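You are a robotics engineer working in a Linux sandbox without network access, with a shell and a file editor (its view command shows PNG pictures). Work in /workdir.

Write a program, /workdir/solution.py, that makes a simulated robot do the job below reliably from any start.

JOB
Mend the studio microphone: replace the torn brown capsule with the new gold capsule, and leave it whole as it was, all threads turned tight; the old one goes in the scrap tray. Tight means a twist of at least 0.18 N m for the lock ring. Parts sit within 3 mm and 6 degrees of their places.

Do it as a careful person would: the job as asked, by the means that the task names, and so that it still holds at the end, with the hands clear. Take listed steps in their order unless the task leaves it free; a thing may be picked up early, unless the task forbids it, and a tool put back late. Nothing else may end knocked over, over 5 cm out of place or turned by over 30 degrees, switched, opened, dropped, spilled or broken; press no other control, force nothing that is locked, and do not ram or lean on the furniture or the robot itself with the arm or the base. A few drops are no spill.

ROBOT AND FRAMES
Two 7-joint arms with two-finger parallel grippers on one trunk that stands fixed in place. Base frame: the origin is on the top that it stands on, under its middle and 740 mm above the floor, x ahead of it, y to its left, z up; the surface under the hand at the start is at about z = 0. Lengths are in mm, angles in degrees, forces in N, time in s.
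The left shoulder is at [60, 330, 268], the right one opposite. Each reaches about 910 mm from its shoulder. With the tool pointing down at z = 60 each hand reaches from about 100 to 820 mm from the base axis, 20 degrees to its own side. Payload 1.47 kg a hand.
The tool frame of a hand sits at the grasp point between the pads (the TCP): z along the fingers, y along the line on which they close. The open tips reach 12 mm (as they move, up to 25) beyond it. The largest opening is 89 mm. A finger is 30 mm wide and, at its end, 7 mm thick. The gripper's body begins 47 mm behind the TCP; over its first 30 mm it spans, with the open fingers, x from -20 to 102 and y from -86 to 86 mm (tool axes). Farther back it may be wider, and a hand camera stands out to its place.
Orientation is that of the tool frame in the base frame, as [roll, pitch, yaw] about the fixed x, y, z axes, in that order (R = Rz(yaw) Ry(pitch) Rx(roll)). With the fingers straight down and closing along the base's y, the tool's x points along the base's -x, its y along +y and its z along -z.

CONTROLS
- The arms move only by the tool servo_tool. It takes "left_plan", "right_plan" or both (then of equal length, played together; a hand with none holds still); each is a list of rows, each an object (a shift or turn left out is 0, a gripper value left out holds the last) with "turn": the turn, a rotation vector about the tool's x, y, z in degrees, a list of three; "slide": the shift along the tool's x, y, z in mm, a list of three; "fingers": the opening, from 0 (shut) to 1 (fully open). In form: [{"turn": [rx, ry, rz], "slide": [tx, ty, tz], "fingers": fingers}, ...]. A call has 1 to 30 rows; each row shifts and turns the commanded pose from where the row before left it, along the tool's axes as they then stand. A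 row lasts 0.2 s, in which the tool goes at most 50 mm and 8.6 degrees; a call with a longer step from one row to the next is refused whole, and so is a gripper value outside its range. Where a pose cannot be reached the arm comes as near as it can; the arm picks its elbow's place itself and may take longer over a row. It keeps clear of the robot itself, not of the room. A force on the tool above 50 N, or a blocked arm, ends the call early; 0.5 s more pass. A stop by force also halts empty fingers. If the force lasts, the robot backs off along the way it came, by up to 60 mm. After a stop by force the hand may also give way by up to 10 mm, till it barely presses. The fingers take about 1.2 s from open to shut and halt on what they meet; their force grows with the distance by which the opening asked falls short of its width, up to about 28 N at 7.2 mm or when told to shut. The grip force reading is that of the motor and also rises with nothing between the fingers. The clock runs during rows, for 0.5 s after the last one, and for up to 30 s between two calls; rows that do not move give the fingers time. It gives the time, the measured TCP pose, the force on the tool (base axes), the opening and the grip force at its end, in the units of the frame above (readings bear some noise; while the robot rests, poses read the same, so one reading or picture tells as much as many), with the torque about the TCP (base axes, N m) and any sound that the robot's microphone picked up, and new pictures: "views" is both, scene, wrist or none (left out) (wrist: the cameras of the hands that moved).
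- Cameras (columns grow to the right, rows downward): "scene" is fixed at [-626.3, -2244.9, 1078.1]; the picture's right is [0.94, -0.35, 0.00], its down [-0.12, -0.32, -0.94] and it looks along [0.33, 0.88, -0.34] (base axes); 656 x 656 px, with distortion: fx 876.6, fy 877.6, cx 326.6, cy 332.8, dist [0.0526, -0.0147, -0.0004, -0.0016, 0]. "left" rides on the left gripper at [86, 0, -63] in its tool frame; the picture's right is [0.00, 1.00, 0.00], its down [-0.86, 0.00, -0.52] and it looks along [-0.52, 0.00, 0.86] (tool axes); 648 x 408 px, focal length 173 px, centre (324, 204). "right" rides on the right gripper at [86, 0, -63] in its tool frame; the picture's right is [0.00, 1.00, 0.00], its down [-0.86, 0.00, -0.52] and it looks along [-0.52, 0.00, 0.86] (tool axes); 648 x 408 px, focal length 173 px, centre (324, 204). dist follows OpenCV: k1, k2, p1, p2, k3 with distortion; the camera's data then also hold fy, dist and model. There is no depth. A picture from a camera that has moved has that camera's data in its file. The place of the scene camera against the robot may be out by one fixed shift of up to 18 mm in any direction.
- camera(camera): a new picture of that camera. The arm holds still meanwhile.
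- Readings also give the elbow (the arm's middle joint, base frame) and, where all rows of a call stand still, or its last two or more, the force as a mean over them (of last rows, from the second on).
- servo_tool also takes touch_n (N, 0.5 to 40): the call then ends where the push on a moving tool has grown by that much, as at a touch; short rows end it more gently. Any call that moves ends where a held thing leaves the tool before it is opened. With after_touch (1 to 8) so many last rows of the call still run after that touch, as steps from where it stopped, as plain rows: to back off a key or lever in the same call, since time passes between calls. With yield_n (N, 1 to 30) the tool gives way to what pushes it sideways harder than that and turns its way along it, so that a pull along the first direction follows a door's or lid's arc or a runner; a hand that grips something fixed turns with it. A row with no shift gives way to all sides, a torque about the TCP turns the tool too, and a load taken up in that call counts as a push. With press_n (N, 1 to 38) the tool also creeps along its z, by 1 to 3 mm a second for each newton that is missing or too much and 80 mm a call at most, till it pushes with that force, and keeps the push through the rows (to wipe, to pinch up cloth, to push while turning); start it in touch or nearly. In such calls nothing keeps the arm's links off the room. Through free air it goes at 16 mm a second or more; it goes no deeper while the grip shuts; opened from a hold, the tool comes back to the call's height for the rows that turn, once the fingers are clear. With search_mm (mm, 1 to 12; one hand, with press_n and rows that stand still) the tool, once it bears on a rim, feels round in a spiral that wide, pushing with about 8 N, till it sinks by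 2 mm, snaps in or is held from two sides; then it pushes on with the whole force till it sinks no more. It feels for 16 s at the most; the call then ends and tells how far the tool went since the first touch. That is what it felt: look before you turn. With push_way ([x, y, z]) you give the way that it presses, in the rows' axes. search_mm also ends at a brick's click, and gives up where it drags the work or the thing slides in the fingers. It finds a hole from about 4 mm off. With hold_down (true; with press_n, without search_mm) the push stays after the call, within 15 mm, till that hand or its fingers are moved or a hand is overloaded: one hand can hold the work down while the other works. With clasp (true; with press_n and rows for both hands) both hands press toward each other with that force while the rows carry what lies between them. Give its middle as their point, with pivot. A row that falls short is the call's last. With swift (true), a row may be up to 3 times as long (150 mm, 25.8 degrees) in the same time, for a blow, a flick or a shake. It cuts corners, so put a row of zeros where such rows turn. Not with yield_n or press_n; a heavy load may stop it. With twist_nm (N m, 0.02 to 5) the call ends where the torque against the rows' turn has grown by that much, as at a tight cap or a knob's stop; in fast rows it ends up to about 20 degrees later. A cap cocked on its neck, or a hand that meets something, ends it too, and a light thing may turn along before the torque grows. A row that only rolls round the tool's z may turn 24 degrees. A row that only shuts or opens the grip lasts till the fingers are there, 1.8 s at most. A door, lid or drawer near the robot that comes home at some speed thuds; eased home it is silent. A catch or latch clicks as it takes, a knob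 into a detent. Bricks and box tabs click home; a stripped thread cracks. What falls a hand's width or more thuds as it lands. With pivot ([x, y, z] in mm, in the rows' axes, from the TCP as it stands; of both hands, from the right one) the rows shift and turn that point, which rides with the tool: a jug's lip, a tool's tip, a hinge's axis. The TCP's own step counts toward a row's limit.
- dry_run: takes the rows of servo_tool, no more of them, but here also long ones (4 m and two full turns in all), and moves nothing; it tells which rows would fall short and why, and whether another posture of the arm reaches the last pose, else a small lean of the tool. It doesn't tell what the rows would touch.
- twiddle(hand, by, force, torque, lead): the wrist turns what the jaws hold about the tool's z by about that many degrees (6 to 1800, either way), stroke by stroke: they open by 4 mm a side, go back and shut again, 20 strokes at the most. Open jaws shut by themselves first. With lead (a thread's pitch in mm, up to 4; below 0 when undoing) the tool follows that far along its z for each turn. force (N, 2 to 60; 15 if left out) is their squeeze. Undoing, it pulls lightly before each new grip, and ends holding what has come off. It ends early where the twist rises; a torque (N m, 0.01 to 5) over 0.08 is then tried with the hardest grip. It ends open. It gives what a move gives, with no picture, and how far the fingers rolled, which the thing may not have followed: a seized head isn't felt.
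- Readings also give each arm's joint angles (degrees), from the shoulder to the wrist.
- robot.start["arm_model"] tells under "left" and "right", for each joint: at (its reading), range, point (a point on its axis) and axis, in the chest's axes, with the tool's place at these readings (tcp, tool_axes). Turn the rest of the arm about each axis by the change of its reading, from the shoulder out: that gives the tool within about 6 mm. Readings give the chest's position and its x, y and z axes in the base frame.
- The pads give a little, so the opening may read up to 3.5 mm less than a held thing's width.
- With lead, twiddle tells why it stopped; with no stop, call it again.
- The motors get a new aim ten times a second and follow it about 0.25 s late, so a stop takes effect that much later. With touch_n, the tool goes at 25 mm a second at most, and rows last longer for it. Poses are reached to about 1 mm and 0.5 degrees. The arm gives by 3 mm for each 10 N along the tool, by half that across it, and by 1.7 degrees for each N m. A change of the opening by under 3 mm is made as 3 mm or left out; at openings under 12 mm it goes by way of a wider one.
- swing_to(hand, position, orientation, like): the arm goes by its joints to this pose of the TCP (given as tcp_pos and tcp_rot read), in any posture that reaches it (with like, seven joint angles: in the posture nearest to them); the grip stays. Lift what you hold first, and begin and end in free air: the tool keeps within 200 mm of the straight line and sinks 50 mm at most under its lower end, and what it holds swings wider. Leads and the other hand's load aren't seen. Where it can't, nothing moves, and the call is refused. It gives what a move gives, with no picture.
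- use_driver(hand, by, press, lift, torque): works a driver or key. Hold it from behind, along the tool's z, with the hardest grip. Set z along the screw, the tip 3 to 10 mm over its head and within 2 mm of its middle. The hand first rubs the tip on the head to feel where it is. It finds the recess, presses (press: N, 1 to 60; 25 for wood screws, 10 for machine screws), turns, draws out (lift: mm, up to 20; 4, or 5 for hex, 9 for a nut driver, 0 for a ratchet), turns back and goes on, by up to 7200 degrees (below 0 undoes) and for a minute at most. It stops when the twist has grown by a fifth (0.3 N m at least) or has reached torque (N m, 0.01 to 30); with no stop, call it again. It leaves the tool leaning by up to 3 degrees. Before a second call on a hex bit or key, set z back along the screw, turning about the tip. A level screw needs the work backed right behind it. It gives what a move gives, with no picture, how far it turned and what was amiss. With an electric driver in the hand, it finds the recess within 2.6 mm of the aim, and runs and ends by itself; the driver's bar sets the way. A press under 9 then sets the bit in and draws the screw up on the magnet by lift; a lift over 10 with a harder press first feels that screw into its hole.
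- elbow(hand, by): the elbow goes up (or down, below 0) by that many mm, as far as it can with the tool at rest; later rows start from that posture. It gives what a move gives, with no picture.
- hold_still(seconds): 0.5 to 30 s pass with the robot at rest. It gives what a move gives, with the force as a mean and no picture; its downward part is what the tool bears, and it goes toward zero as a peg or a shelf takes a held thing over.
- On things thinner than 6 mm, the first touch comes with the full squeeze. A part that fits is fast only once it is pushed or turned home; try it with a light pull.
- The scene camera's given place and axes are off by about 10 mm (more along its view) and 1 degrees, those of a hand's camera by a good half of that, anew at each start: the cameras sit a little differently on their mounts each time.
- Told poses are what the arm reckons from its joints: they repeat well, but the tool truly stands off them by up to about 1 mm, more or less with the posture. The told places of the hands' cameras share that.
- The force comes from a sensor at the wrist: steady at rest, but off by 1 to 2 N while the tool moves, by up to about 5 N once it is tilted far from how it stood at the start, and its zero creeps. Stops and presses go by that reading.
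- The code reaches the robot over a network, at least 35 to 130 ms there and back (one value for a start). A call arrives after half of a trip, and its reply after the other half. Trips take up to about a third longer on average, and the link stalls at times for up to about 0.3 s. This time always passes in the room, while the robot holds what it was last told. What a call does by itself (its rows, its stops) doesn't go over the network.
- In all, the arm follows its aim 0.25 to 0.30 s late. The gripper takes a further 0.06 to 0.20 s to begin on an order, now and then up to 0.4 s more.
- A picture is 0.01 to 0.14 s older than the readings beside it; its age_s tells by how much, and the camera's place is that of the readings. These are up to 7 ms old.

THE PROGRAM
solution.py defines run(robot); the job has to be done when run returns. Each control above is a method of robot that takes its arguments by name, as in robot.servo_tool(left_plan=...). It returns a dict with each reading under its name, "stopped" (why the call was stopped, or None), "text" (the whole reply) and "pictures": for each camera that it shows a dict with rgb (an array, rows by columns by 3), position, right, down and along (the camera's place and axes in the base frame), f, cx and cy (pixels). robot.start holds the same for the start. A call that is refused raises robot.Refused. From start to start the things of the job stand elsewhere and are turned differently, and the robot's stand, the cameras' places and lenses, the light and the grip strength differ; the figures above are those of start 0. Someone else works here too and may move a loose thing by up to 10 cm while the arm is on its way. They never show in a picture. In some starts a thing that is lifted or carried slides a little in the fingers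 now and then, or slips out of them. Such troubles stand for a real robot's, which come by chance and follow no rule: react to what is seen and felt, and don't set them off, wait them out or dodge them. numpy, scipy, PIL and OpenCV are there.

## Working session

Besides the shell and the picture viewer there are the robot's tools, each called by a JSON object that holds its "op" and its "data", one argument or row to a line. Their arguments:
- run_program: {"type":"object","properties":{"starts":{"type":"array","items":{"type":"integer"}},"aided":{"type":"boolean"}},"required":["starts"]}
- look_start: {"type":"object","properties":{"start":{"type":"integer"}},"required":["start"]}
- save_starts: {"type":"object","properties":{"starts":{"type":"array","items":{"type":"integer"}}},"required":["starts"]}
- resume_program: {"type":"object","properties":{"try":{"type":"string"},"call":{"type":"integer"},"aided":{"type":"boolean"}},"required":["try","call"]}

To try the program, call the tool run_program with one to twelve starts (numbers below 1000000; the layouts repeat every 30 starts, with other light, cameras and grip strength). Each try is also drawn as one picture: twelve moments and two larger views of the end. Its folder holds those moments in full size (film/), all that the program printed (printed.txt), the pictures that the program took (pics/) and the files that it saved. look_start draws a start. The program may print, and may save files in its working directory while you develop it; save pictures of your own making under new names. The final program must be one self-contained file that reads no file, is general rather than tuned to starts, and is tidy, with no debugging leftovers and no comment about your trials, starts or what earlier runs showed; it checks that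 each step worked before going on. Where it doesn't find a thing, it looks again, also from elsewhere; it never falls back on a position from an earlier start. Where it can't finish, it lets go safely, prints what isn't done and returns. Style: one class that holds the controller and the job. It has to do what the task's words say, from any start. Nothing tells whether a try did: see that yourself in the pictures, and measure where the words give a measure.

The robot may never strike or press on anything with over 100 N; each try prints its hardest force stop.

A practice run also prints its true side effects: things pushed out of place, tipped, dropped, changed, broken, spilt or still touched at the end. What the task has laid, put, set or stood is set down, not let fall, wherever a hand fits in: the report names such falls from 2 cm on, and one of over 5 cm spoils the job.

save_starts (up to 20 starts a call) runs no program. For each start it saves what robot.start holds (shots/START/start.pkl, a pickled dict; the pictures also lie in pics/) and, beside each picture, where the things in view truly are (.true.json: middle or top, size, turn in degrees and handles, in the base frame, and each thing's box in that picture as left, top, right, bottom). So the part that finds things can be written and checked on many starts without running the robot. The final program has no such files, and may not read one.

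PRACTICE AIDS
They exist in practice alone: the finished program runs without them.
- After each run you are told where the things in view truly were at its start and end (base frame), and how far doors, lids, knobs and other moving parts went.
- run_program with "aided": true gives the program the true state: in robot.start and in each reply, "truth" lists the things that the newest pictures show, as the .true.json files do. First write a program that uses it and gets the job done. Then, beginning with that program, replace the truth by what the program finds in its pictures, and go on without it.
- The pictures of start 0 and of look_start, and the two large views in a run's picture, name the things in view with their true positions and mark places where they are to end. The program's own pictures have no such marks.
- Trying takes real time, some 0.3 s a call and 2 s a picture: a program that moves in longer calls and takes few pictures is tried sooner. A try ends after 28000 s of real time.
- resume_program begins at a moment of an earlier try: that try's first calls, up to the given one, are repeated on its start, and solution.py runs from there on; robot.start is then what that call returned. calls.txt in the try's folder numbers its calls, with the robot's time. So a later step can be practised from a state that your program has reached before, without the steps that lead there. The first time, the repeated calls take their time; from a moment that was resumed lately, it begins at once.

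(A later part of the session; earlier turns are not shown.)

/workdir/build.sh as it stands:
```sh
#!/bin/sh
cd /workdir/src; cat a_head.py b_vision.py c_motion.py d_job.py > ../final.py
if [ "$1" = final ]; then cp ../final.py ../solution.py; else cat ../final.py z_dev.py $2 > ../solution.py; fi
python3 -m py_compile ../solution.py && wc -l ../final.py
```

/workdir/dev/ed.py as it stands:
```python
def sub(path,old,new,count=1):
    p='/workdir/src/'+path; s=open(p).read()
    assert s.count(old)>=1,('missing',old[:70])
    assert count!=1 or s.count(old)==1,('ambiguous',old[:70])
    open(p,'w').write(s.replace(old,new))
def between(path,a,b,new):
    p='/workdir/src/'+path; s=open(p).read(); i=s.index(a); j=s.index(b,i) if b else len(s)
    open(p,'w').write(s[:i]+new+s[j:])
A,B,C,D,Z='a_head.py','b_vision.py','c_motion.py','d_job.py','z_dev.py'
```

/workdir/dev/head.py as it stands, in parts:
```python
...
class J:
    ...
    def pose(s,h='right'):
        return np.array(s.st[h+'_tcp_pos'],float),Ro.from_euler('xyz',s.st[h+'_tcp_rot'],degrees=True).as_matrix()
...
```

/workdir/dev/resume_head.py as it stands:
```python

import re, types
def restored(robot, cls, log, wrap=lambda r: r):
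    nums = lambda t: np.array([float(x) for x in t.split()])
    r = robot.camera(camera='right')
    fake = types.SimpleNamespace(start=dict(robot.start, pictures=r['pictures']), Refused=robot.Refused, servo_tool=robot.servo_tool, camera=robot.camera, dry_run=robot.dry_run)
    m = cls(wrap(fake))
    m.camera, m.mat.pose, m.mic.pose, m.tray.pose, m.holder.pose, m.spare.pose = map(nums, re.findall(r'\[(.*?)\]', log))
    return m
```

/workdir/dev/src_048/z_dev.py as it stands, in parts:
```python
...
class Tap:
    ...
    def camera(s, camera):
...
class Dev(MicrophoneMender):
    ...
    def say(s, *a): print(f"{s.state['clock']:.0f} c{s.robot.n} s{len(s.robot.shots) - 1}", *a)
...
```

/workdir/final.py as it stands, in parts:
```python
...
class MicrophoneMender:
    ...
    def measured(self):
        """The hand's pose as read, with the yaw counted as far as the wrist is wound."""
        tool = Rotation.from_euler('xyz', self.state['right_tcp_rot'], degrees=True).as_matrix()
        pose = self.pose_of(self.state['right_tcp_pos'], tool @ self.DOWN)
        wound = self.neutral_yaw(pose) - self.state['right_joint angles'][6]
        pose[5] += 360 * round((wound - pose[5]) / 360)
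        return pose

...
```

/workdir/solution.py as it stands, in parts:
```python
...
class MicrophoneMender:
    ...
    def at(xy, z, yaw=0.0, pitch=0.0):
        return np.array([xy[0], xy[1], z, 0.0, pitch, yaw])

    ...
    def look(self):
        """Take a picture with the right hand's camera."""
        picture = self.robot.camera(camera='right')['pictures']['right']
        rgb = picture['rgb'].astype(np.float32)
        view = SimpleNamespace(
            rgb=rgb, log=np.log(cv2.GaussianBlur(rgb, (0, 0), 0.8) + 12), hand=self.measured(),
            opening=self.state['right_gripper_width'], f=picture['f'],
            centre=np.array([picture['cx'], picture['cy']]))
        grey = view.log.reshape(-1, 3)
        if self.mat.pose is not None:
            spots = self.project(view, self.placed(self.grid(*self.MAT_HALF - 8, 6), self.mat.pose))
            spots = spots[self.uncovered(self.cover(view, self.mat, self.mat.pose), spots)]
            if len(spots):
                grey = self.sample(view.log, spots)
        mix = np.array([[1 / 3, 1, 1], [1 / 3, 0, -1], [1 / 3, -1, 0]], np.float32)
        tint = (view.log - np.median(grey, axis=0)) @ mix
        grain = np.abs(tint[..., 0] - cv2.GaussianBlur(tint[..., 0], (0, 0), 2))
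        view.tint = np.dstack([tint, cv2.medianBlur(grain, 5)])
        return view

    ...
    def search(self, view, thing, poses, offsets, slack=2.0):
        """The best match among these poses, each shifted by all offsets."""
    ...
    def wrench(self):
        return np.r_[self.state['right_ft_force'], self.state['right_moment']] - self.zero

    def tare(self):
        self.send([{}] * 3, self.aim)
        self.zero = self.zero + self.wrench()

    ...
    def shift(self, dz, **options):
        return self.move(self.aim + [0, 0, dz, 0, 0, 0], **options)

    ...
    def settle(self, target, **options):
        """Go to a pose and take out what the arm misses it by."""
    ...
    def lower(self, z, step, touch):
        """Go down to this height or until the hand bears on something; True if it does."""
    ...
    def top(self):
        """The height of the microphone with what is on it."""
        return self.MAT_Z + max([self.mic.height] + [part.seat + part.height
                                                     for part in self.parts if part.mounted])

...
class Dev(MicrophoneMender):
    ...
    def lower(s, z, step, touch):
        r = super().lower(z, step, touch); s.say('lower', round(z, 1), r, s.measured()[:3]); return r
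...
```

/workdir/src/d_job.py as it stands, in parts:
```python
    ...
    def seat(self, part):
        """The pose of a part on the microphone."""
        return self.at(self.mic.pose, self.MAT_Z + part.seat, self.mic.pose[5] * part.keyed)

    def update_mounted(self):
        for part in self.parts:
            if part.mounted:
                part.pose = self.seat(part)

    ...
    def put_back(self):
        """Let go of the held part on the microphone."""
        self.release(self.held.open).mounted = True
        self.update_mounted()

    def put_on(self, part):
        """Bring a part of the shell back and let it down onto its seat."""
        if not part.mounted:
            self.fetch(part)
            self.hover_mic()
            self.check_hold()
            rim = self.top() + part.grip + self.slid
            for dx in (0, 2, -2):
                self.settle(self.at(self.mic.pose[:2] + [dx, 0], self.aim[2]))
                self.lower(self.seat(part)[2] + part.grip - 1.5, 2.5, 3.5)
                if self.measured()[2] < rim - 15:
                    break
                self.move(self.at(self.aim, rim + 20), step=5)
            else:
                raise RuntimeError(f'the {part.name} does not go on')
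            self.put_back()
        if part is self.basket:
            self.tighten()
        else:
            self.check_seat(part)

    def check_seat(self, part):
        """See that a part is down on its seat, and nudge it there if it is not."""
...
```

```bash
cd /workdir; sed -n '/take_off windscreen/,/take_off head/p;/put_on windscreen/,$p' runs/051_start37116/log.txt | cut -c1-170; echo; sed -n '/put_on head/,/put_on wind/p' runs/051_start37338/log.txt | cut -c1-170
```

```text
22 c17 s8 STEP take_off windscreen
53 c20 s9 spot microphone near [304.9  80.3   0.3] q0.98 
59 c23 s9 lower 192.0 False [305.2  80.8 191.2]
62 c25 s9 grip 56.3 56.3 Mz 0.00 undone 0 [305.3  80.4 191.5  -0.1]
67 c28 s10 height windscreen err -7.5 q0.76  tcp [305.4  80.4 272. ]
67 c28 s10 place [-100.4  -79.8]
82 c36 s10 lower 40.0 False [204.7   1.1  39. ]
84 c39 s11 spot windscreen near [204.6   2.4   0. ] q0.84 
84 c39 s11 STEP take_off head basket
541 c350 s37 STEP put_on windscreen
542 c351 s37 yaw windscreen 0 clear 29
545 c354 s38 spot windscreen near [204.4   2.7   0. ] q0.85 
545 c354 s38 yaw windscreen 0 clear 29
546 c356 s39 spot windscreen near [204.2   2.1   0. ] q0.84 
553 c360 s39 lower 42.0 False [204.    2.3  41.3]
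   ! 362 556.5 [] stopped in row 1 (right hand): the held thing left the tool; the commanded pose is now the [203.9, 2.3, 41.4] 56.3
556 c362 s39 grip 56.3 56.3 Mz -0.01 undone -6 [203.9   2.3  41.4  -0.1]
559 c365 s40 height windscreen err 2.2 q0.72  tcp [203.6   1.9  53.2]
563 c368 s41 spot microphone near [305.8  81.2   0. ] q0.97 
563 c369 s42 height windscreen err 1.2 q0.75  tcp [305.1  80.3 270. ]
576 c376 s42 lower 190.5 True [305.3  80.5 220.5]
579 c379 s43 spot microphone near [305.4  80.9   0. ] q0.99 
579 c380 s44 height windscreen err -0.1 q0.91  tcp [305.   80.3 274.8]
The microphone is mended.
580 c381 s44 END

393 c268 s33 STEP put_on head basket
394 c269 s33 yaw head basket 0 clear 28
397 c272 s34 spot head basket near [204.2  20.1   0. ] q0.97 
397 c272 s34 yaw head basket 0 clear 27
398 c274 s35 spot head basket near [204.6  20.2   0. ] q0.94 
402 c277 s35 lower 58.0 False [204.6  21.1  58.3]
406 c280 s35 grip 0 41.6 Mz 0.00 undone 1080 [204.7  20.1  58.7   0.2]
412 c285 s36 spot microphone near [304.7  79.7  -1. ] q0.98 
424 c290 s36 lower 196.5 False [305.4  80.4 198.6]
428 c295 s37 spot microphone near [304.3  79.6  -1. ] q0.97 
440 c303 s37 lower 166.0 True [305.2  80.1 171.6]
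444 c306 s37 grip 0 57.7 Mz 0.00 undone 1080 [304.8  79.6 174.8   0.1]
456 c311 s37 grip 0 57.7 Mz 0.00 undone 810 [305.   79.9 174.7   0.1]
469 c316 s37 grip 0 57.7 Mz 0.00 undone 540 [304.8  79.9 173.9  -0. ]
481 c321 s37 grip 0 57.7 Mz 0.00 undone 270 [305.1  79.7 172.8  -0.3]
520 c337 s37 grip 67.7 67.6 Mz 0.29 undone -4 [ 305.    80.4  171.4 -274.1]
524 c339 s37 STEP put_on windscreen
```

```bash
cd /workdir; for d in runs/051* runs/048* runs/039*; do echo $d $(sed -n '/take_off windscreen/,/take_off head/p' $d/log.txt | grep "height wind" | head -1| cut -d' ' -f6-7) "|" $(sed -n '/put_on windscreen/,$p' $d/log.txt | grep "lower 19\|height wind" | cut -d' ' -f4-9 | sed 's/height windscreen//; s/tcp.*//' | tr '\n' ';') $(sed -n '/put_on windscreen/,$p' $d/log.txt | grep "lower 19" | sed 's/.*\[//' | tail -1); done; grep -l "T\[" runs/*/log.txt | tail -8
```

```text
runs/051_start37021 err -2.6 | err -0.4 q0.76 ; err -1.9 q0.87 ;lower 190.5 True [305.4 80.2; err -0.3 q0.95 ; 305.4 80.2 191.9]
runs/051_start37053 err -5.1 | err 0.7 q0.64 ; err -1.7 q0.75 ;lower 190.5 True [304.2 80.; err -1.1 q0.84 ; 304.2 80. 200.6]
runs/051_start37084 err -3.9 | err 2.1 q0.67 ; err 1.9 q0.71 ;lower 190.5 True [305.1 80.; err 0.3 q0.88 ; 305.1 80. 216.5]
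runs/051_start37116 err -7.5 | err 2.2 q0.72 ; err 1.2 q0.75 ;lower 190.5 True [305.3 80.5; err -0.1 q0.91 ; 305.3 80.5 220.5]
runs/051_start37148 err -3.9 | err -2.3 q0.73 ; err -5.7 q0.87 ;lower 190.5 True [304.3 80.3; err 0.6 q0.94 ; 304.3 80.3 197.8]
runs/051_start37179 err -5.9 | err 0.8 q0.83 ; err -0.5 q0.74 ;lower 190.5 True [304.6 80.6; err -1.0 q0.90 ; 304.6 80.6 198.3]
runs/051_start37211 err -4.2 | err -0.4 q0.84 ; err -2.6 q0.88 ;lower 190.5 True [303.9 79.4; err -1.6 q0.94 ; 303.9 79.4 195. ]
runs/051_start37243 err -6.0 | err 0.0 q0.73 ; err -0.8 q0.85 ;lower 190.5 True [305.6 179.8 194.7]; err -0.9 q0.83 ; 305.6 179.8 194.7]
runs/051_start37275 err -4.1 | err 3.4 q0.70 ; err 2.6 q0.71 ;lower 190.5 True [305.1 -18.8 227.6]; err -2.9 q0.91 ; 305.1 -18.8 227.6]
runs/051_start37306 err -4.0 | err -1.1 q0.76 ; err -1.9 q0.71 ;lower 190.5 True [304.8 80.8; err -0.5 q0.84 ; 304.8 80.8 191.8]
runs/051_start37338 err -1.8 | err -1.2 q0.76 ; err -2.1 q0.91 ;lower 190.5 True [304.7 79.9; err -1.0 q0.86 ; 304.7 79.9 196.1]
runs/051_start37369 err -1.3 | err 0.9 q0.83 ; err 0.5 q0.94 ;lower 190.5 False [303.8 80.; err -0.7 q0.96 ; 303.8 80. 193.3]
runs/048_start36000 err -0.3 | err -0.5 q0.77 ; err -2.1 q0.89 ;lower 190.5 False [306.1 80.2; err 0.9 q0.96 ; 306.1 80.2 191.8]
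runs/048_start36031 err -1.9 | err -0.7 q0.79 ; err -1.9 q0.89 ;lower 190.5 False [303.4 80.6; err -1.8 q0.90 ; 303.4 80.6 193.2]
runs/048_start36062 err -2.0 | err -1.2 q0.62 ; err -2.1 q0.79 ;lower 190.5 True [305.8 80.4; err 0.3 q0.82 ; 305.8 80.4 193.1]
runs/048_start36095 err -2.0 | err -0.0 q0.68 ; err -1.7 q0.80 ;lower 190.5 False [305. 180.4; err 0.4 q0.87 ; 305. 180.4 190.5]
runs/048_start36127 err -2.6 | err -0.9 q0.66 ; err -4.5 q0.77 ;lower 190.5 True [305.6 80.2; err -0.5 q0.89 ; 305.6 80.2 195.9]
runs/048_start36158 err -14.0 | err -1.6 q0.70 ; err -2.3 q0.88 ;lower 190.5 True [305.2 80.1; err -1.0 q0.85 ; 305.2 80.1 194.4]
runs/048_start36189 err -3.3 | err -0.7 q0.75 ; err -4.2 q0.85 ;lower 190.5 True [305.8 80.2; err -0.5 q0.83 ; 305.8 80.2 198.6]
runs/048_start36220 err -2.2 | err -0.6 q0.71 ; err -2.5 q0.75 ;lower 190.5 True [306.2 31.4; err 0.5 q0.85 ; 306.2 31.4 197.3]
runs/048_start36254 err -3.4 |
runs/048_start36287 err -1.4 | err 0.1 q0.77 ; err -1.0 q0.86 ;lower 190.5 True [305.3 80.5; err -0.8 q0.86 ; 305.3 80.5 193.1]
runs/048_start36320 err -7.5 | err -2.3 q0.69 ; err -3.8 q0.88 ;lower 190.5 True [305.4 79.2; err 0.0 q0.76 ; 305.4 79.2 196.5]
runs/048_start36351 err -4.3 | err 0.5 q0.74 ; err -1.8 q0.80 ;lower 190.5 False [305.5 80.; err -0.6 q0.93 ; 305.5 80. 191.9]
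runs/039_start33022 err 1.4 | err -0.1 q0.79 ; err -2.3 q0.93 ;lower 190.5 True [305.6 80.3; err 1.5 q0.90 ; 305.6 80.3 202.4]
runs/039_start33054 err -2.6 | err -0.8 q0.88 ; err -2.4 q0.91 ;lower 190.5 True [305.2 130.3 200.4]; err -1.6 q0.93 ; 305.2 130.3 200.4]
runs/039_start33085 err -2.9 | err 0.8 q0.74 ; err 0.2 q0.86 ;lower 190.5 True [305.2 30.2; err -0.0 q0.86 ; 305.2 30.2 193.3]
runs/039_start33117 err -1.3 | err 1.2 q0.81 ; err -0.7 q0.95 ;lower 190.5 True [303.9 80.1; err -0.6 q0.91 ; 303.9 80.1 198.1]
runs/039_start33148 err -15.0 | err 1.7 q0.80 ; err 1.3 q0.78 ;lower 190.5 True [306. ; err 0.4 q0.86 ; 306. 78.4 194.5]
runs/039_start33152 err -11.3 | err -0.3 q0.71 ; err -2.3 q0.80 ;lower 190.5 True [305.1 79.8; err 1.3 q0.91 ; 305.1 79.8 196.4]
runs/039_start33200 err -12.5 |
runs/039_start33215 err -3.0 | err -2.0 q0.78 ; err -4.5 q0.91 ;lower 190.5 True [304.9 179.4 201.4]; err 0.2 q0.91 ; 304.9 179.4 201.4]
runs/039_start33250 err -4.8 | err -0.0 q0.78 ; err -0.6 q0.79 ;lower 190.5 True [306.2 30.3; err -0.8 q0.88 ; 306.2 30.3 192.5]
runs/039_start33283 err -4.3 | err -0.3 q0.60 ; err -1.4 q0.74 ; err -2.7 q0.81 ;lower 190.5 False [306.3 179.6 192.9]; err 0.6 q0.91 ; 306.3 179.6 192.9]
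runs/039_start33315 err -2.2 | err -6.1 q0.76 ; err -4.7 q0.82 ;lower 190.5 False [304.7 -20.6 192.5]; err -0.2 q0.80 ; 304.7 -20.6 192.5]
runs/039_start33359 err -8.9 | err -2.2 q0.83 ; err -5.1 q0.79 ;lower 190.5 True [305.9 78.9; err -0.4 q0.85 ; 305.9 78.9 204.9]
runs/029_start46/log.txt
runs/029_start47/log.txt
runs/029_start48/log.txt
runs/029_start49/log.txt
runs/029_start50/log.txt
runs/029_start51/log.txt
runs/029_start52/log.txt
runs/029_start54/log.txt
```

```bash
cd /workdir; cat > dev/yawlog.py <<'EOF'
class Yaw(Dev):
    def note(s, what):
        r = s.robot.r.camera(camera='right'); T = {x['name']: x for x in r.get('truth', []) if 'centre' in x}
        s.say('NOTE', what, *[f"{n}: y{T[n]['yaw'] + 90:.0f} t{T[n]['tilt']} z{T[n]['foot_top_z'][0]:.0f};" for n in ('windscreen', 'head basket', 'inner screen') if n in T], 'hand', s.measured()[[2, 5]])
    def grip(s, w):
        s.note(f'before grip {w}'); super().grip(w); s.note(f'after grip {w}')
Dev = Yaw
EOF
./build.sh x ../dev/yawlog.py
```

```text
1158 ../final.py
```

{"op": "run_program", "data": {
  "starts": [37116,37275,37021],
  "aided": true
}}

```text
start 37116: the program ran to its end; ended at 598 s after 492 calls; force stops 0; side effects: none; picture: runs/052_start37116/film.png
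truly, at the start (base frame, mm): windscreen middle [305.0, 80.0, 199.0], turned -90.0 degrees; new gold capsule middle [325.0, 210.0, 44.0], turned -90.0 degrees; lock ring middle [305.0, 80.0, 151.0], turned -90.0 degrees; mic scrap top [380.0, -110.0, 16.0], turned -90.0 degrees; studio microphone middle [305.0, 80.0, 90.0], turned -90.0 degrees; scrap tray middle [380.0, -110.0, 23.0], turned -90.0 degrees; microphone leaflet middle [575.0, 262.0, 133.0], turned -91.0 degrees; microphone board middle [305.0, 80.0, 16.0], turned -90.0 degrees
truly, at the end (base frame, mm): windscreen middle [305.0, 81.0, 199.0], turned -84.0 degrees; new gold capsule middle [306.0, 80.0, 181.0], turned -91.0 degrees; lock ring middle [306.0, 80.0, 151.0], turned 172.0 degrees; torn brown capsule middle [378.0, -112.0, 20.0], turned -82.0 degrees; mic scrap top [380.0, -110.0, 16.0], turned -90.0 degrees; studio microphone middle [306.0, 80.0, 90.0], turned -89.0 degrees; microphone board middle [305.0, 80.0, 16.0], turned -90.0 degrees; scrap tray middle [380.0, -110.0, 23.0], turned -90.0 degrees; microphone leaflet middle [575.0, 262.0, 133.0], turned -91.0 degrees
The microphone is mended.

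start 37275: the program ran to its end; ended at 570 s after 488 calls; force stops 0; side effects: none; picture: runs/052_start37275/film.png
truly, at the start (base frame, mm): windscreen middle [305.0, -20.0, 199.0], turned -90.0 degrees; new gold capsule middle [325.0, 110.0, 44.0], turned -90.0 degrees; lock ring middle [305.0, -20.0, 151.0], turned -90.0 degrees; mic scrap top [380.0, -210.0, 16.0], turned -90.0 degrees; studio microphone middle [305.0, -20.0, 90.0], turned -90.0 degrees; scrap tray middle [380.0, -210.0, 23.0], turned -90.0 degrees; microphone leaflet middle [589.0, 160.0, 133.0], turned -90.0 degrees; microphone board middle [305.0, -20.0, 16.0], turned -90.0 degrees
truly, at the end (base frame, mm): windscreen middle [306.0, -20.0, 199.0], turned -84.0 degrees; new gold capsule middle [305.0, -20.0, 181.0], turned -89.0 degrees; lock ring middle [305.0, -20.0, 151.0], turned 173.0 degrees; torn brown capsule middle [384.0, -212.0, 20.0], turned -86.0 degrees; mic scrap top [380.0, -210.0, 16.0], turned -90.0 degrees; studio microphone middle [305.0, -20.0, 90.0], turned -90.0 degrees; microphone board middle [305.0, -20.0, 16.0], turned -90.0 degrees; scrap tray middle [380.0, -210.0, 23.0], turned -90.0 degrees; microphone leaflet middle [589.0, 160.0, 133.0], turned -90.0 degrees
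The microphone is mended.

start 37021: the program ran to its end; ended at 561 s after 460 calls; force stops 0; side effects: none; picture: runs/052_start37021/film.png
truly, at the start (base frame, mm): windscreen middle [305.0, 80.0, 199.0], turned -90.0 degrees; new gold capsule middle [325.0, 210.0, 44.0], turned -90.0 degrees; lock ring middle [305.0, 80.0, 151.0], turned -90.0 degrees; mic scrap top [380.0, -110.0, 16.0], turned -90.0 degrees; studio microphone middle [305.0, 80.0, 90.0], turned -90.0 degrees; scrap tray middle [380.0, -110.0, 23.0], turned -90.0 degrees; microphone board middle [305.0, 80.0, 16.0], turned -90.0 degrees
truly, at the end (base frame, mm): windscreen middle [305.0, 80.0, 199.0], turned -92.0 degrees; new gold capsule middle [305.0, 80.0, 181.0], turned -91.0 degrees; lock ring middle [305.0, 80.0, 151.0], turned 161.0 degrees; torn brown capsule middle [382.0, -110.0, 20.0], turned -89.0 degrees; mic scrap top [380.0, -110.0, 16.0], turned -90.0 degrees; studio microphone middle [305.0, 80.0, 90.0], turned -91.0 degrees; microphone board middle [305.0, 80.0, 16.0], turned -90.0 degrees; scrap tray middle [380.0, -110.0, 23.0], turned -90.0 degrees; microphone leaflet middle [583.0, 242.0, 133.0], turned -92.0 degrees
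The microphone is mended.
```

```bash
cd /workdir; for d in runs/052*; do echo "== $d"; grep "NOTE\|STEP\|lower 19\|height wind\|spot winds" $d/log.txt | cut -d' ' -f4- | grep -v "grip 67.7\|grip 48\|grip 37" | awk '{k=$0; sub(/hand.*/,"",k); sub(/NOTE (before|after) grip [0-9.]*/,"",k); if (k!=last || /56.3|78/) print; last=k}' | cut -c1-150; done
```

```text
== runs/052_start37021
STEP stow_left_hand 
STEP survey 
STEP take_off windscreen
NOTE before grip 78 windscreen: y0 t0 z162; hand [291.  -0.]
NOTE after grip 78 windscreen: y0 t0 z162; hand [289.8  -0. ]
lower 192.0 False [305.1  80.6 191. ]
NOTE before grip 56.3 windscreen: y0 t0 z162; hand [191.1  -0. ]
NOTE after grip 56.3 windscreen: y0 t1 z162; hand [191.2  -0. ]
height windscreen err -1.2 q0.79 T[306  80] z237 y0 t1 tcp [305.1  80.4 271.7]
NOTE before grip 78 windscreen: y1 t0 z12; hand [39.6 -0. ]
NOTE after grip 78 windscreen: y1 t0 z12; hand [39.5 -0. ]
spot windscreen near [205.3 160.2   0. ] q0.74 T[205 160] z12 y1 t0
STEP take_off head basket
NOTE before grip 71.7 windscreen: y1 t0 z12; head basket: y0 t0 z152; hand [257.5  -0. ]
lower 198.0 False [304.1  80.3 197.4]
NOTE before grip 0 windscreen: y1 t0 z12; head basket: y0 t0 z152; hand [197.6  -0.3]
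NOTE before grip 66 windscreen: y1 t0 z12; head basket: y0 t0 z12; hand [57.8 -0.1]
STEP take_off inner screen
NOTE before grip 57 windscreen: y1 t0 z12; head basket: y0 t0 z12; inner screen: y0 t0 z152; hand [246.4  -0.1]
NOTE before grip 57 windscreen: y1 t0 z12; inner screen: y0 t0 z12; hand [42.5 -0.1]
STEP scrap_old 
lower 194.0 False [305.1  80.  194.6]
NOTE before grip 0 windscreen: y1 t0 z12; head basket: y0 t0 z12; inner screen: y0 t0 z12; hand [194.4  -0.1]
STEP fit_new 
NOTE before grip 0 windscreen: y1 t0 z12; inner screen: y0 t0 z12; hand [57.4  0.4]
NOTE before grip 0 windscreen: y1 t0 z12; head basket: y0 t0 z12; inner screen: y0 t0 z12; hand [234.2  -0.6]
STEP put_on inner screen
NOTE before grip 57 windscreen: y1 t0 z12; head basket: y0 t0 z12; inner screen: y0 t0 z12; hand [241.9  -0.6]
NOTE before grip 0 windscreen: y1 t0 z12; inner screen: y0 t0 z12; hand [42.8 -0.1]
NOTE before grip 57 windscreen: y1 t0 z12; head basket: y0 t0 z12; inner screen: y0 t0 z152; hand [182.6  -0.1]
STEP put_on head basket
NOTE before grip 66 windscreen: y1 t0 z12; head basket: y0 t0 z12; inner screen: y0 t0 z152; hand [246.5  -0.2]
NOTE before grip 0 windscreen: y1 t0 z12; head basket: y0 t0 z12; hand [58.3 -0.1]
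lower 196.5 False [305.3  79.7 198.3]
NOTE before grip 66 windscreen: y1 t0 z12; head basket: y0 t1 z152; hand [198.3  -0.2]
NOTE after grip 66 windscreen: y1 t0 z12; head basket: y0 t0 z152; hand [197.2  -0.2]
STEP put_on windscreen
NOTE before grip 78 windscreen: y1 t0 z12; head basket: y-10 t0 z152; hand [257.1   0.4]
NOTE after grip 78 windscreen: y1 t0 z12; head basket: y-10 t0 z152; hand [256.8   0.4]
spot windscreen near [206.  161.3   0. ] q0.78 T[205 160] z12 y1 t0
spot windscreen near [205.9 161.3   0. ] q0.77 T[205 160] z12 y1 t0
NOTE before grip 56.3 windscreen: y1 t0 z12; hand [42.6 -0.1]
NOTE after grip 56.3 windscreen: y1 t0 z12; hand [42.6 -0. ]
height windscreen err -0.4 q0.74 T[206 161] z23 y1 t0 tcp [206.3 161.2  54. ]
height windscreen err -1.1 q0.92 T[305  80] z241 y1 t0 tcp [304.9  79.9 273.4]
lower 190.5 True [304.4  80.3 194.4]
NOTE before grip 78 windscreen: y-2 t0 z162; hand [194.4  -0. ]
NOTE after grip 78 windscreen: y-2 t0 z162; hand [194.3  -0. ]
height windscreen err 0.5 q0.93 T[305  80] z162 y-2 t0 tcp [304.5  80.2 276.1]
== runs/052_start37116
STEP stow_left_hand 
STEP survey 
STEP take_off windscreen
NOTE before grip 78 windscreen: y0 t0 z162; hand [290.7   0. ]
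NOTE after grip 78 windscreen: y0 t0 z162; hand [290.1   0. ]
lower 192.0 False [305.2  80.3 191.4]
NOTE before grip 56.3 windscreen: y0 t0 z162; hand [191.4   0. ]
NOTE after grip 56.3 windscreen: y0 t1 z162; hand [191.5   0. ]
height windscreen err 0.7 q0.79 T[305  80] z179 y1 t1 tcp [305.3  80.  209.6]
height windscreen err -7.1 q0.86 T[305  81] z235 y3 t1 tcp [306.4  80.3 271.6]
NOTE before grip 78 windscreen: y4 t0 z12; hand [39.7 -0.1]
NOTE after grip 78 windscreen: y4 t0 z12; hand [39.6 -0.1]
spot windscreen near [205.    1.7   0. ] q0.83 T[205   1] z12 y4 t0
STEP take_off head basket
NOTE before grip 71.7 windscreen: y4 t0 z12; head basket: y0 t0 z152; hand [257.9   0. ]
lower 198.0 False [305.6  79.8 197.9]
NOTE before grip 0 windscreen: y4 t0 z12; head basket: y0 t0 z152; hand [197.4  -0.1]
NOTE before grip 66 windscreen: y4 t0 z12; head basket: y0 t0 z12; hand [57.8 -0.2]
STEP take_off inner screen
NOTE before grip 57 windscreen: y4 t0 z12; head basket: y0 t0 z12; inner screen: y0 t0 z152; hand [247.4  -0.1]
NOTE before grip 57 windscreen: y4 t0 z12; inner screen: y0 t0 z12; hand [44.  -0.1]
STEP scrap_old 
lower 194.0 False [305.3  80.1 194.4]
NOTE before grip 0 windscreen: y4 t0 z12; head basket: y0 t0 z12; inner screen: y0 t0 z12; hand [194.3  -0.1]
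STEP fit_new 
NOTE before grip 0 windscreen: y4 t0 z12; head basket: y0 t0 z12; inner screen: y0 t0 z12; hand [56.9  0. ]
STEP put_on inner screen
NOTE before grip 57 windscreen: y4 t0 z12; head basket: y0 t0 z12; inner screen: y0 t0 z12; hand [242.5  -0.2]
NOTE before grip 0 windscreen: y4 t0 z12; inner screen: y0 t0 z12; hand [43.4 -0.2]
NOTE before grip 57 windscreen: y4 t0 z12; head basket: y0 t0 z12; inner screen: y0 t0 z155; hand [185.7   0.1]
NOTE after grip 57 windscreen: y4 t0 z12; head basket: y0 t0 z12; inner screen: y-1 t0 z152; hand [185.4   0.1]
STEP put_on head basket
NOTE before grip 66 windscreen: y4 t0 z12; head basket: y0 t0 z12; inner screen: y-1 t0 z152; hand [247.   0.]
NOTE before grip 0 windscreen: y4 t0 z12; head basket: y0 t0 z12; hand [58.   0.1]
lower 196.5 False [305.4  79.7 198.4]
NOTE before grip 66 windscreen: y4 t0 z12; head basket: y0 t0 z152; hand [198.4   0.1]
NOTE before grip 0 windscreen: y4 t0 z12; head basket: y-1 t0 z152; hand [174.9  -0.2]
NOTE before grip 0 windscreen: y4 t0 z12; head basket: y0 t0 z152; hand [173.9  -0.1]
STEP put_on windscreen
NOTE before grip 78 windscreen: y4 t0 z12; head basket: y-1 t0 z152; hand [257.5   0.4]
NOTE after grip 78 windscreen: y4 t0 z12; head basket: y-1 t0 z152; hand [257.6   0.2]
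spot windscreen near [205.3   2.5   0. ] q0.83 T[205   2] z12 y4 t0
spot windscreen near [205.6   2.4   0. ] q0.86 T[205   2] z12 y4 t0
NOTE before grip 56.3 windscreen: y4 t0 z12; hand [41.6  0.2]
NOTE after grip 56.3 windscreen: y5 t0 z12; hand [41.8  0.3]
height windscreen err -11.9 q0.73 T[205   2] z12 y5 t0 tcp [205.6   1.5  53.6]
height windscreen err -11.9 q0.65 T[305  80] z242 y5 t0 tcp [305.7  79.7 284. ]
height windscreen err -7.3 q0.57 T[303  80] z200 y5 t4 tcp [305.2  80.3 240.9]
lower 190.5 False [305.4  80.3 192.3]
NOTE before grip 78 windscreen: y6 t0 z165; hand [192.3  -0.1]
NOTE after grip 78 windscreen: y6 t0 z162; hand [191.5  -0.1]
height windscreen err 0.4 q0.92 T[305  81] z162 y6 t0 tcp [305.4  79.5 276.4]
== runs/052_start37275
STEP stow_left_hand 
STEP survey 
STEP take_off windscreen
NOTE before grip 78 windscreen: y0 t0 z162; hand [290.6  -0.1]
NOTE after grip 78 windscreen: y0 t0 z162; hand [289.5  -0.1]
lower 192.0 False [305.1 -19.1 193.1]
NOTE before grip 56.3 windscreen: y0 t0 z162; hand [193.3  -0.1]
NOTE after grip 56.3 windscreen: y0 t1 z162; hand [193.3  -0.1]
height windscreen err -4.6 q0.73 T[305 -19] z210 y1 t1 tcp [305.1 -19.2 245. ]
height windscreen err -6.7 q0.86 T[305 -20] z235 y1 t1 tcp [305.1 -19.5 272.2]
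NOTE before grip 78 windscreen: y1 t0 z12; hand [49.4 -0.1]
NOTE after grip 78 windscreen: y1 t0 z12; hand [49.4 -0.1]
spot windscreen near [204.3  61.2   0. ] q0.78 T[204  60] z12 y1 t0
STEP take_off head basket
NOTE before grip 71.7 windscreen: y1 t0 z12; head basket: y0 t0 z152; hand [258.9  -0.1]
lower 198.0 False [305.7 -19.  198.1]
NOTE before grip 0 windscreen: y1 t0 z12; head basket: y0 t0 z152; hand [197.8  -0.2]
NOTE before grip 66 windscreen: y1 t0 z12; head basket: y1 t0 z12; hand [57.8  0.3]
STEP take_off inner screen
NOTE before grip 57 windscreen: y1 t0 z12; head basket: y1 t0 z12; inner screen: y0 t0 z152; hand [245.7   0.3]
NOTE before grip 57 windscreen: y1 t0 z12; inner screen: y0 t0 z12; hand [43.7  0.3]
STEP scrap_old 
lower 194.0 False [306.3 -19.2 194.6]
NOTE before grip 0 windscreen: y1 t0 z12; head basket: y1 t0 z12; inner screen: y0 t0 z12; hand [194.3  -0.1]
STEP fit_new 
NOTE before grip 0 windscreen: y1 t0 z12; inner screen: y0 t0 z12; hand [56.6  0.3]
NOTE before grip 0 windscreen: y1 t0 z12; head basket: y1 t0 z12; inner screen: y0 t0 z12; hand [234.5  -0.2]
STEP put_on inner screen
NOTE before grip 57 windscreen: y1 t0 z12; head basket: y1 t0 z12; inner screen: y0 t0 z12; hand [242.6  -0.2]
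NOTE before grip 0 windscreen: y1 t0 z12; inner screen: y0 t0 z12; hand [42.7 -0.2]
NOTE after grip 0 windscreen: y1 t0 z12; inner screen: y0 t0 z13; hand [43.5 -0.2]
NOTE before grip 57 windscreen: y1 t0 z12; head basket: y1 t0 z12; inner screen: y0 t0 z152; hand [182.3  -0.2]
STEP put_on head basket
NOTE before grip 66 windscreen: y1 t0 z12; head basket: y1 t0 z12; inner screen: y0 t0 z152; hand [246.9  -0.2]
NOTE before grip 0 windscreen: y1 t0 z12; head basket: y1 t0 z12; hand [57.6 -0.2]
lower 196.5 False [306.2 -18.3 199.2]
NOTE before grip 66 windscreen: y1 t0 z12; head basket: y2 t3 z152; hand [199.2  -0.2]
NOTE after grip 66 windscreen: y1 t0 z12; head basket: y3 t0 z152; hand [197.7  -0.2]
NOTE before grip 0 windscreen: y1 t0 z12; head basket: y2 t0 z152; hand [173.8  -0.1]
STEP put_on windscreen
NOTE before grip 78 windscreen: y1 t0 z12; head basket: y2 t0 z152; hand [257.9   0.3]
NOTE after grip 78 windscreen: y1 t0 z12; head basket: y2 t0 z152; hand [257.8   0.3]
spot windscreen near [201.5  61.5   0. ] q0.84 T[205  60] z12 y1 t0
spot windscreen near [202.   61.3   0. ] q0.89 T[205  60] z12 y1 t0
spot windscreen near [202.8  61.2   0. ] q0.87 T[205  60] z12 y1 t0
NOTE before grip 56.3 windscreen: y1 t0 z12; hand [41.5  0.3]
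NOTE after grip 56.3 windscreen: y1 t0 z12; hand [41.6  0.3]
height windscreen err 2.4 q0.70 T[205  61] z23 y1 t0 tcp [203.1  60.9  53.1]
height windscreen err 1.0 q0.79 T[306 -18] z238 y1 t0 tcp [304.5 -17.7 269.1]
lower 190.5 True [305.2 -19.5 192.5]
NOTE before grip 78 windscreen: y5 t0 z162; hand [192.5  -0.2]
NOTE after grip 78 windscreen: y6 t0 z162; hand [192.5  -0.2]
height windscreen err -0.1 q0.85 T[306 -20] z162 y6 t0 tcp [305.1 -19.1 274.6]
```

```bash
cd /workdir/dev && cat > /tmp/p.py <<'EOF'
from ed import *
sub(D, '''            rim = self.top() + part.grip + self.slid
            for dx in (0, 2, -2):
                self.settle(self.at(self.mic.pose[:2] + [dx, 0], self.aim[2]))
                self.lower(self.seat(part)[2] + part.grip - 1.5, 2.5, 3.5)
''', '''            rim, seated = np.array([self.top(), self.seat(part)[2]]) + part.grip + self.slid
            for dx in (0, 2, -2):
                self.settle(self.at(self.mic.pose[:2] + [dx, 0], self.aim[2]))
                self.lower(seated - self.slid - 1.5, 2.5, 3.5)
''')
sub(D, '''                raise RuntimeError(f'the {part.name} does not go on')
''', '''                raise RuntimeError(f'the {part.name} does not go on')
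            if part is self.foam and self.measured()[2] > seated + 10:
                self.lower(seated, 2.5, 8)      # it rubs on the basket
''')
EOF
PYTHONPATH=. python3 /tmp/p.py; cd ..; sed -n '/def put_on/,/def check_seat/p' src/d_job.py
for s in 37275 37116 37084; do sed -n '/put_on windscreen/,$p' runs/051_start$s/log.txt | grep "lower 19\|height"; done
cat > dev/r3.py <<'EOF'
def run(robot):
    with open('log.txt', 'w') as f, contextlib.redirect_stdout(f):
        m = restored(robot, Dev, LOG, Tap)
        try:
            m.foam.mounted = m.old.mounted = False; m.new.mounted = True; m.foam.pose = None; m.update_mounted(); m.held = m.foam; m.slid = -2
            m.say('at', m.measured(), m.wrench())
            r = m.lower(190, 2.5, 8); m.say('force', m.wrench())
            m.put_back(); m.check_seat(m.foam); m.shift(40)
        except Exception: print('CRASH', traceback.format_exc()[-900:])
    print(open('log.txt').read())
EOF
./build.sh; cat dev/resume_head.py dev/r3.py >> solution.py; echo "LOG = '''$(grep ' cam ' runs/051_start37275/log.txt)'''" >> solution.py
```

```text
    def put_on(self, part):
        """Bring a part of the shell back and let it down onto its seat."""
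        if not part.mounted:
            self.fetch(part)
            self.hover_mic()
            self.check_hold()
            rim, seated = np.array([self.top(), self.seat(part)[2]]) + part.grip + self.slid
            for dx in (0, 2, -2):
                self.settle(self.at(self.mic.pose[:2] + [dx, 0], self.aim[2]))
                self.lower(seated - self.slid - 1.5, 2.5, 3.5)
                if self.measured()[2] < rim - 15:
                    break
                self.move(self.at(self.aim, rim + 20), step=5)
            else:
                raise RuntimeError(f'the {part.name} does not go on')
            if part is self.foam and self.measured()[2] > seated + 10:
                self.lower(seated, 2.5, 8)      # it rubs on the basket
            self.put_back()
        if part is self.basket:
            self.tighten()
        else:
            self.check_seat(part)

    def check_seat(self, part):
544 c374 s40 height windscreen err 3.4 q0.70  tcp [203.9  62.8  53.8]
547 c378 s42 height windscreen err 2.6 q0.71  tcp [305.4 -18.4 267.8]
569 c395 s42 lower 190.5 True [305.1 -18.8 227.6]
571 c399 s44 height windscreen err -2.9 q0.91  tcp [306.  -19.9 275.1]
559 c365 s40 height windscreen err 2.2 q0.72  tcp [203.6   1.9  53.2]
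563 c369 s42 height windscreen err 1.2 q0.75  tcp [305.1  80.3 270. ]
576 c376 s42 lower 190.5 True [305.3  80.5 220.5]
579 c380 s44 height windscreen err -0.1 q0.91  tcp [305.   80.3 274.8]
588 c367 s40 height windscreen err 2.1 q0.67  tcp [204.7 161.2  52.9]
592 c371 s42 height windscreen err 1.9 q0.71  tcp [305.6  79.4 269.4]
619 c391 s42 lower 190.5 True [305.1  80.  216.5]
621 c395 s44 height windscreen err 0.3 q0.88  tcp [305.8  79.8 276.6]
1160 ../final.py
```

{"op": "resume_program", "data": {
  "try": "051_start37275",
  "call": 395
}}

```text
start 37275: the program ran to its end; ended at 576 s after 10 calls; force stops 0; side effects: none; picture: runs/053_start37275/film.png
truly, at the start (base frame, mm): windscreen middle [305.0, -20.0, 199.0], turned -90.0 degrees; new gold capsule middle [325.0, 110.0, 44.0], turned -90.0 degrees; lock ring middle [305.0, -20.0, 151.0], turned -90.0 degrees; mic scrap top [380.0, -210.0, 16.0], turned -90.0 degrees; studio microphone middle [305.0, -20.0, 90.0], turned -90.0 degrees; scrap tray middle [380.0, -210.0, 23.0], turned -90.0 degrees; microphone leaflet middle [589.0, 160.0, 133.0], turned -90.0 degrees; microphone board middle [305.0, -20.0, 16.0], turned -90.0 degrees
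truly, at the end (base frame, mm): windscreen middle [306.0, -19.0, 199.0], turned -86.0 degrees; new gold capsule middle [306.0, -20.0, 181.0], turned -89.0 degrees; lock ring middle [306.0, -20.0, 151.0], turned 171.0 degrees; torn brown capsule middle [385.0, -207.0, 20.0], turned -93.0 degrees; mic scrap top [380.0, -210.0, 16.0], turned -90.0 degrees; studio microphone middle [306.0, -20.0, 90.0], turned -90.0 degrees; microphone board middle [305.0, -20.0, 16.0], turned -90.0 degrees; scrap tray middle [380.0, -210.0, 23.0], turned -90.0 degrees; microphone leaflet middle [589.0, 160.0, 133.0], turned -90.0 degrees
569 c0 s-1 at [305.2 -18.9 227.5   0.1  -0.4   0.1] [-0.1  0.9 -2.6  0.  -0.4  0.1]
573 c4 s-1 lower 190 True [305.1 -18.9 226.9]
573 c4 s-1 force [ 0.7  0.7 -2.3  0.1 -0.2  0. ]
575 c7 s0 spot microphone near [307.1 -18.6   0.3] q0.99 
575 c8 s1 height windscreen err -2.4 q0.94  tcp [306.  -19.9 276.3]
```

```bash
cd /workdir; cat > dev/r3.py <<'EOF'
def run(robot):
    with open('log.txt', 'w') as f, contextlib.redirect_stdout(f):
        m = restored(robot, Dev, LOG, Tap)
        try:
            m.foam.mounted = m.old.mounted = False; m.new.mounted = True; m.foam.pose = None; m.update_mounted(); m.held = m.foam; m.slid = -2
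            m.say('at', m.measured(), m.wrench())
            m.tare()
            for i in range(22):
                m.shift(-1.5, rest=2); m.say('z %.1f' % m.measured()[2], m.wrench()[:3], m.state['right_gripper_width'])
                if abs(m.wrench()[2]) > 14 or m.measured()[2] < 192: break
            m.put_back(); m.check_seat(m.foam); m.shift(40)
        except Exception: print('CRASH', traceback.format_exc()[-900:])
    print(open('log.txt').read())
EOF
./build.sh; cat dev/resume_head.py dev/r3.py >> solution.py; echo "LOG = '''$(grep ' cam ' runs/051_start37116/log.txt)'''" >> solution.py
```

```text
1160 ../final.py
```

{"op": "resume_program", "data": {
  "try": "051_start37116",
  "call": 376
}}

```text
start 37116: the program ran to its end; ended at 597 s after 17 calls; force stops 0; side effects: none; picture: runs/054_start37116/film.png
truly, at the start (base frame, mm): windscreen middle [305.0, 80.0, 199.0], turned -90.0 degrees; new gold capsule middle [325.0, 210.0, 44.0], turned -90.0 degrees; lock ring middle [305.0, 80.0, 151.0], turned -90.0 degrees; mic scrap top [380.0, -110.0, 16.0], turned -90.0 degrees; studio microphone middle [305.0, 80.0, 90.0], turned -90.0 degrees; scrap tray middle [380.0, -110.0, 23.0], turned -90.0 degrees; microphone leaflet middle [575.0, 262.0, 133.0], turned -91.0 degrees; microphone board middle [305.0, 80.0, 16.0], turned -90.0 degrees
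truly, at the end (base frame, mm): windscreen middle [306.0, 81.0, 199.0], turned -86.0 degrees; new gold capsule middle [306.0, 81.0, 181.0], turned -90.0 degrees; lock ring middle [306.0, 81.0, 151.0], turned 170.0 degrees; torn brown capsule middle [380.0, -111.0, 20.0], turned -84.0 degrees; mic scrap top [380.0, -110.0, 16.0], turned -90.0 degrees; studio microphone middle [306.0, 81.0, 90.0], turned -89.0 degrees; microphone board middle [305.0, 80.0, 16.0], turned -90.0 degrees; scrap tray middle [380.0, -110.0, 23.0], turned -90.0 degrees; microphone leaflet middle [575.0, 262.0, 133.0], turned -91.0 degrees
576 c0 s-1 at [305.3  80.7 220.4   0.   -0.3   0. ] [-3.1 -1.7 -0.6  0.  -0.3  0. ]
579 c2 s-1 z 220.9 [1.6 1.7 0.3] 57.3
580 c3 s-1 z 220.6 [1.6 1.  3.1] 57.6
581 c4 s-1 z 219.9 [1.3 0.6 4.4] 57.9
583 c5 s-1 z 219.5 [ 0.3 -0.8  6.5] 57.9
584 c6 s-1 z 218.7 [-0.2 -1.5  8.3] 57.9
585 c7 s-1 z 218.1 [-1.1 -2.5  9.9] 57.9
586 c8 s-1 z 217.6 [-1.3 -2.9 10.7] 57.9
588 c9 s-1 z 216.8 [-1.8 -3.9 11.9] 57.9
589 c10 s-1 z 216.0 [-2.  -4.4 13.2] 57.9
590 c11 s-1 z 214.9 [-2.7 -5.3 14.8] 57.9
594 c14 s0 spot microphone near [305.9  80.2   0.3] q0.99 
594 c15 s1 height windscreen err 0.4 q0.92  tcp [306.5  80.9 274.9]
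```

```bash
cd /workdir/dev && cat > /tmp/p.py <<'EOF'
from ed import *
sub(D, '''            rim, seated = np.array([self.top(), self.seat(part)[2]]) + part.grip + self.slid
            for dx in (0, 2, -2):
                self.settle(self.at(self.mic.pose[:2] + [dx, 0], self.aim[2]))
                self.lower(seated - self.slid - 1.5, 2.5, 3.5)
''', '''            rim = self.top() + part.grip + self.slid
            for dx in (0, 2, -2):
                self.settle(self.at(self.mic.pose[:2] + [dx, 0], self.aim[2]))
                self.lower(self.seat(part)[2] + part.grip - 1.5, 2.5, 3.5)
''')
sub(D, '''            if part is self.foam and self.measured()[2] > seated + 10:
                self.lower(seated, 2.5, 8)      # it rubs on the basket
''', '')
EOF
PYTHONPATH=. python3 /tmp/p.py; cd ..; ./build.sh final; head -1158 runs/051_start37021/solution.py | diff - solution.py && echo "same as batch 051 without dev tail"
python3 - <<'EOF'
import ast,re
src=open('/workdir/solution.py').read(); t=ast.parse(src)
print([type(n).__name__+':'+getattr(n,'name','') for n in t.body])
cls=[n for n in t.body if isinstance(n,ast.ClassDef)][0]
names=[n.name for n in cls.body if isinstance(n,ast.FunctionDef)]+[x.id for n in cls.body if isinstance(n,ast.Assign) for x in n.targets]
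print('unused:',[n for n in names if not re.search(r'\.'+n+r'\b',src)])
print('longest line',max(map(len,src.splitlines())))
print([l for l in src.splitlines() if re.search(r'truth|pickle|open\(|debug|TODO|start \d|trial',l)])
EOF
for d in 37021 37148 37211; do echo == $d; grep "Trying\|!" runs/051_start$d/log.txt | cut -c1-150 | head -14; done
```

```text
1158 ../final.py
same as batch 051 without dev tail
['Expr:', 'ImportFrom:', 'ImportFrom:', 'Import:', 'Import:', 'ImportFrom:', 'ClassDef:MicrophoneMender', 'FunctionDef:run']
unused: ['__init__']
longest line 104
[]
== 37021
   ! 176 276.6 ['heard: pop']  [305.2, 82.2, 203.2] 27.5
   ! 384 504.6 ['heard: snap']  [304.8, 80.1, 226.0] 0.0
   ! 517 708.7 [] stopped in row 1 (right hand): the held thing left the tool; the commanded pose is now the [204.5, 161.2, 41.9] 56.3
== 37148
   ! 25 63.0 [] stopped in row 1 (right hand): the held thing left the tool; the commanded pose is now the [304.5, 81.1, 191.7] 56.2
   ! 164 277.5 ['heard: pop']  [306.1, 82.3, 201.7] 27.8
   ! 329 469.7 ['heard: snap']  [304.5, 81.2, 225.9] 0.0
   ! 459 678.2 [] stopped in row 1 (right hand): the held thing left the tool; the commanded pose is now the [205.4, 162.8, 43.1] 58.8
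== 37211
Trying again: the head basket does not come off by itself
   ! 199 298.5 ['heard: pop']  [305.5, 81.7, 202.5] 27.7
   ! 300 412.4 ['heard: snap']  [303.4, 79.8, 225.9] 0.0
   ! 437 613.6 [] stopped in row 1 (right hand): the held thing left the tool; the commanded pose is now the [203.4, 0.2, 42.0] 56.6
```

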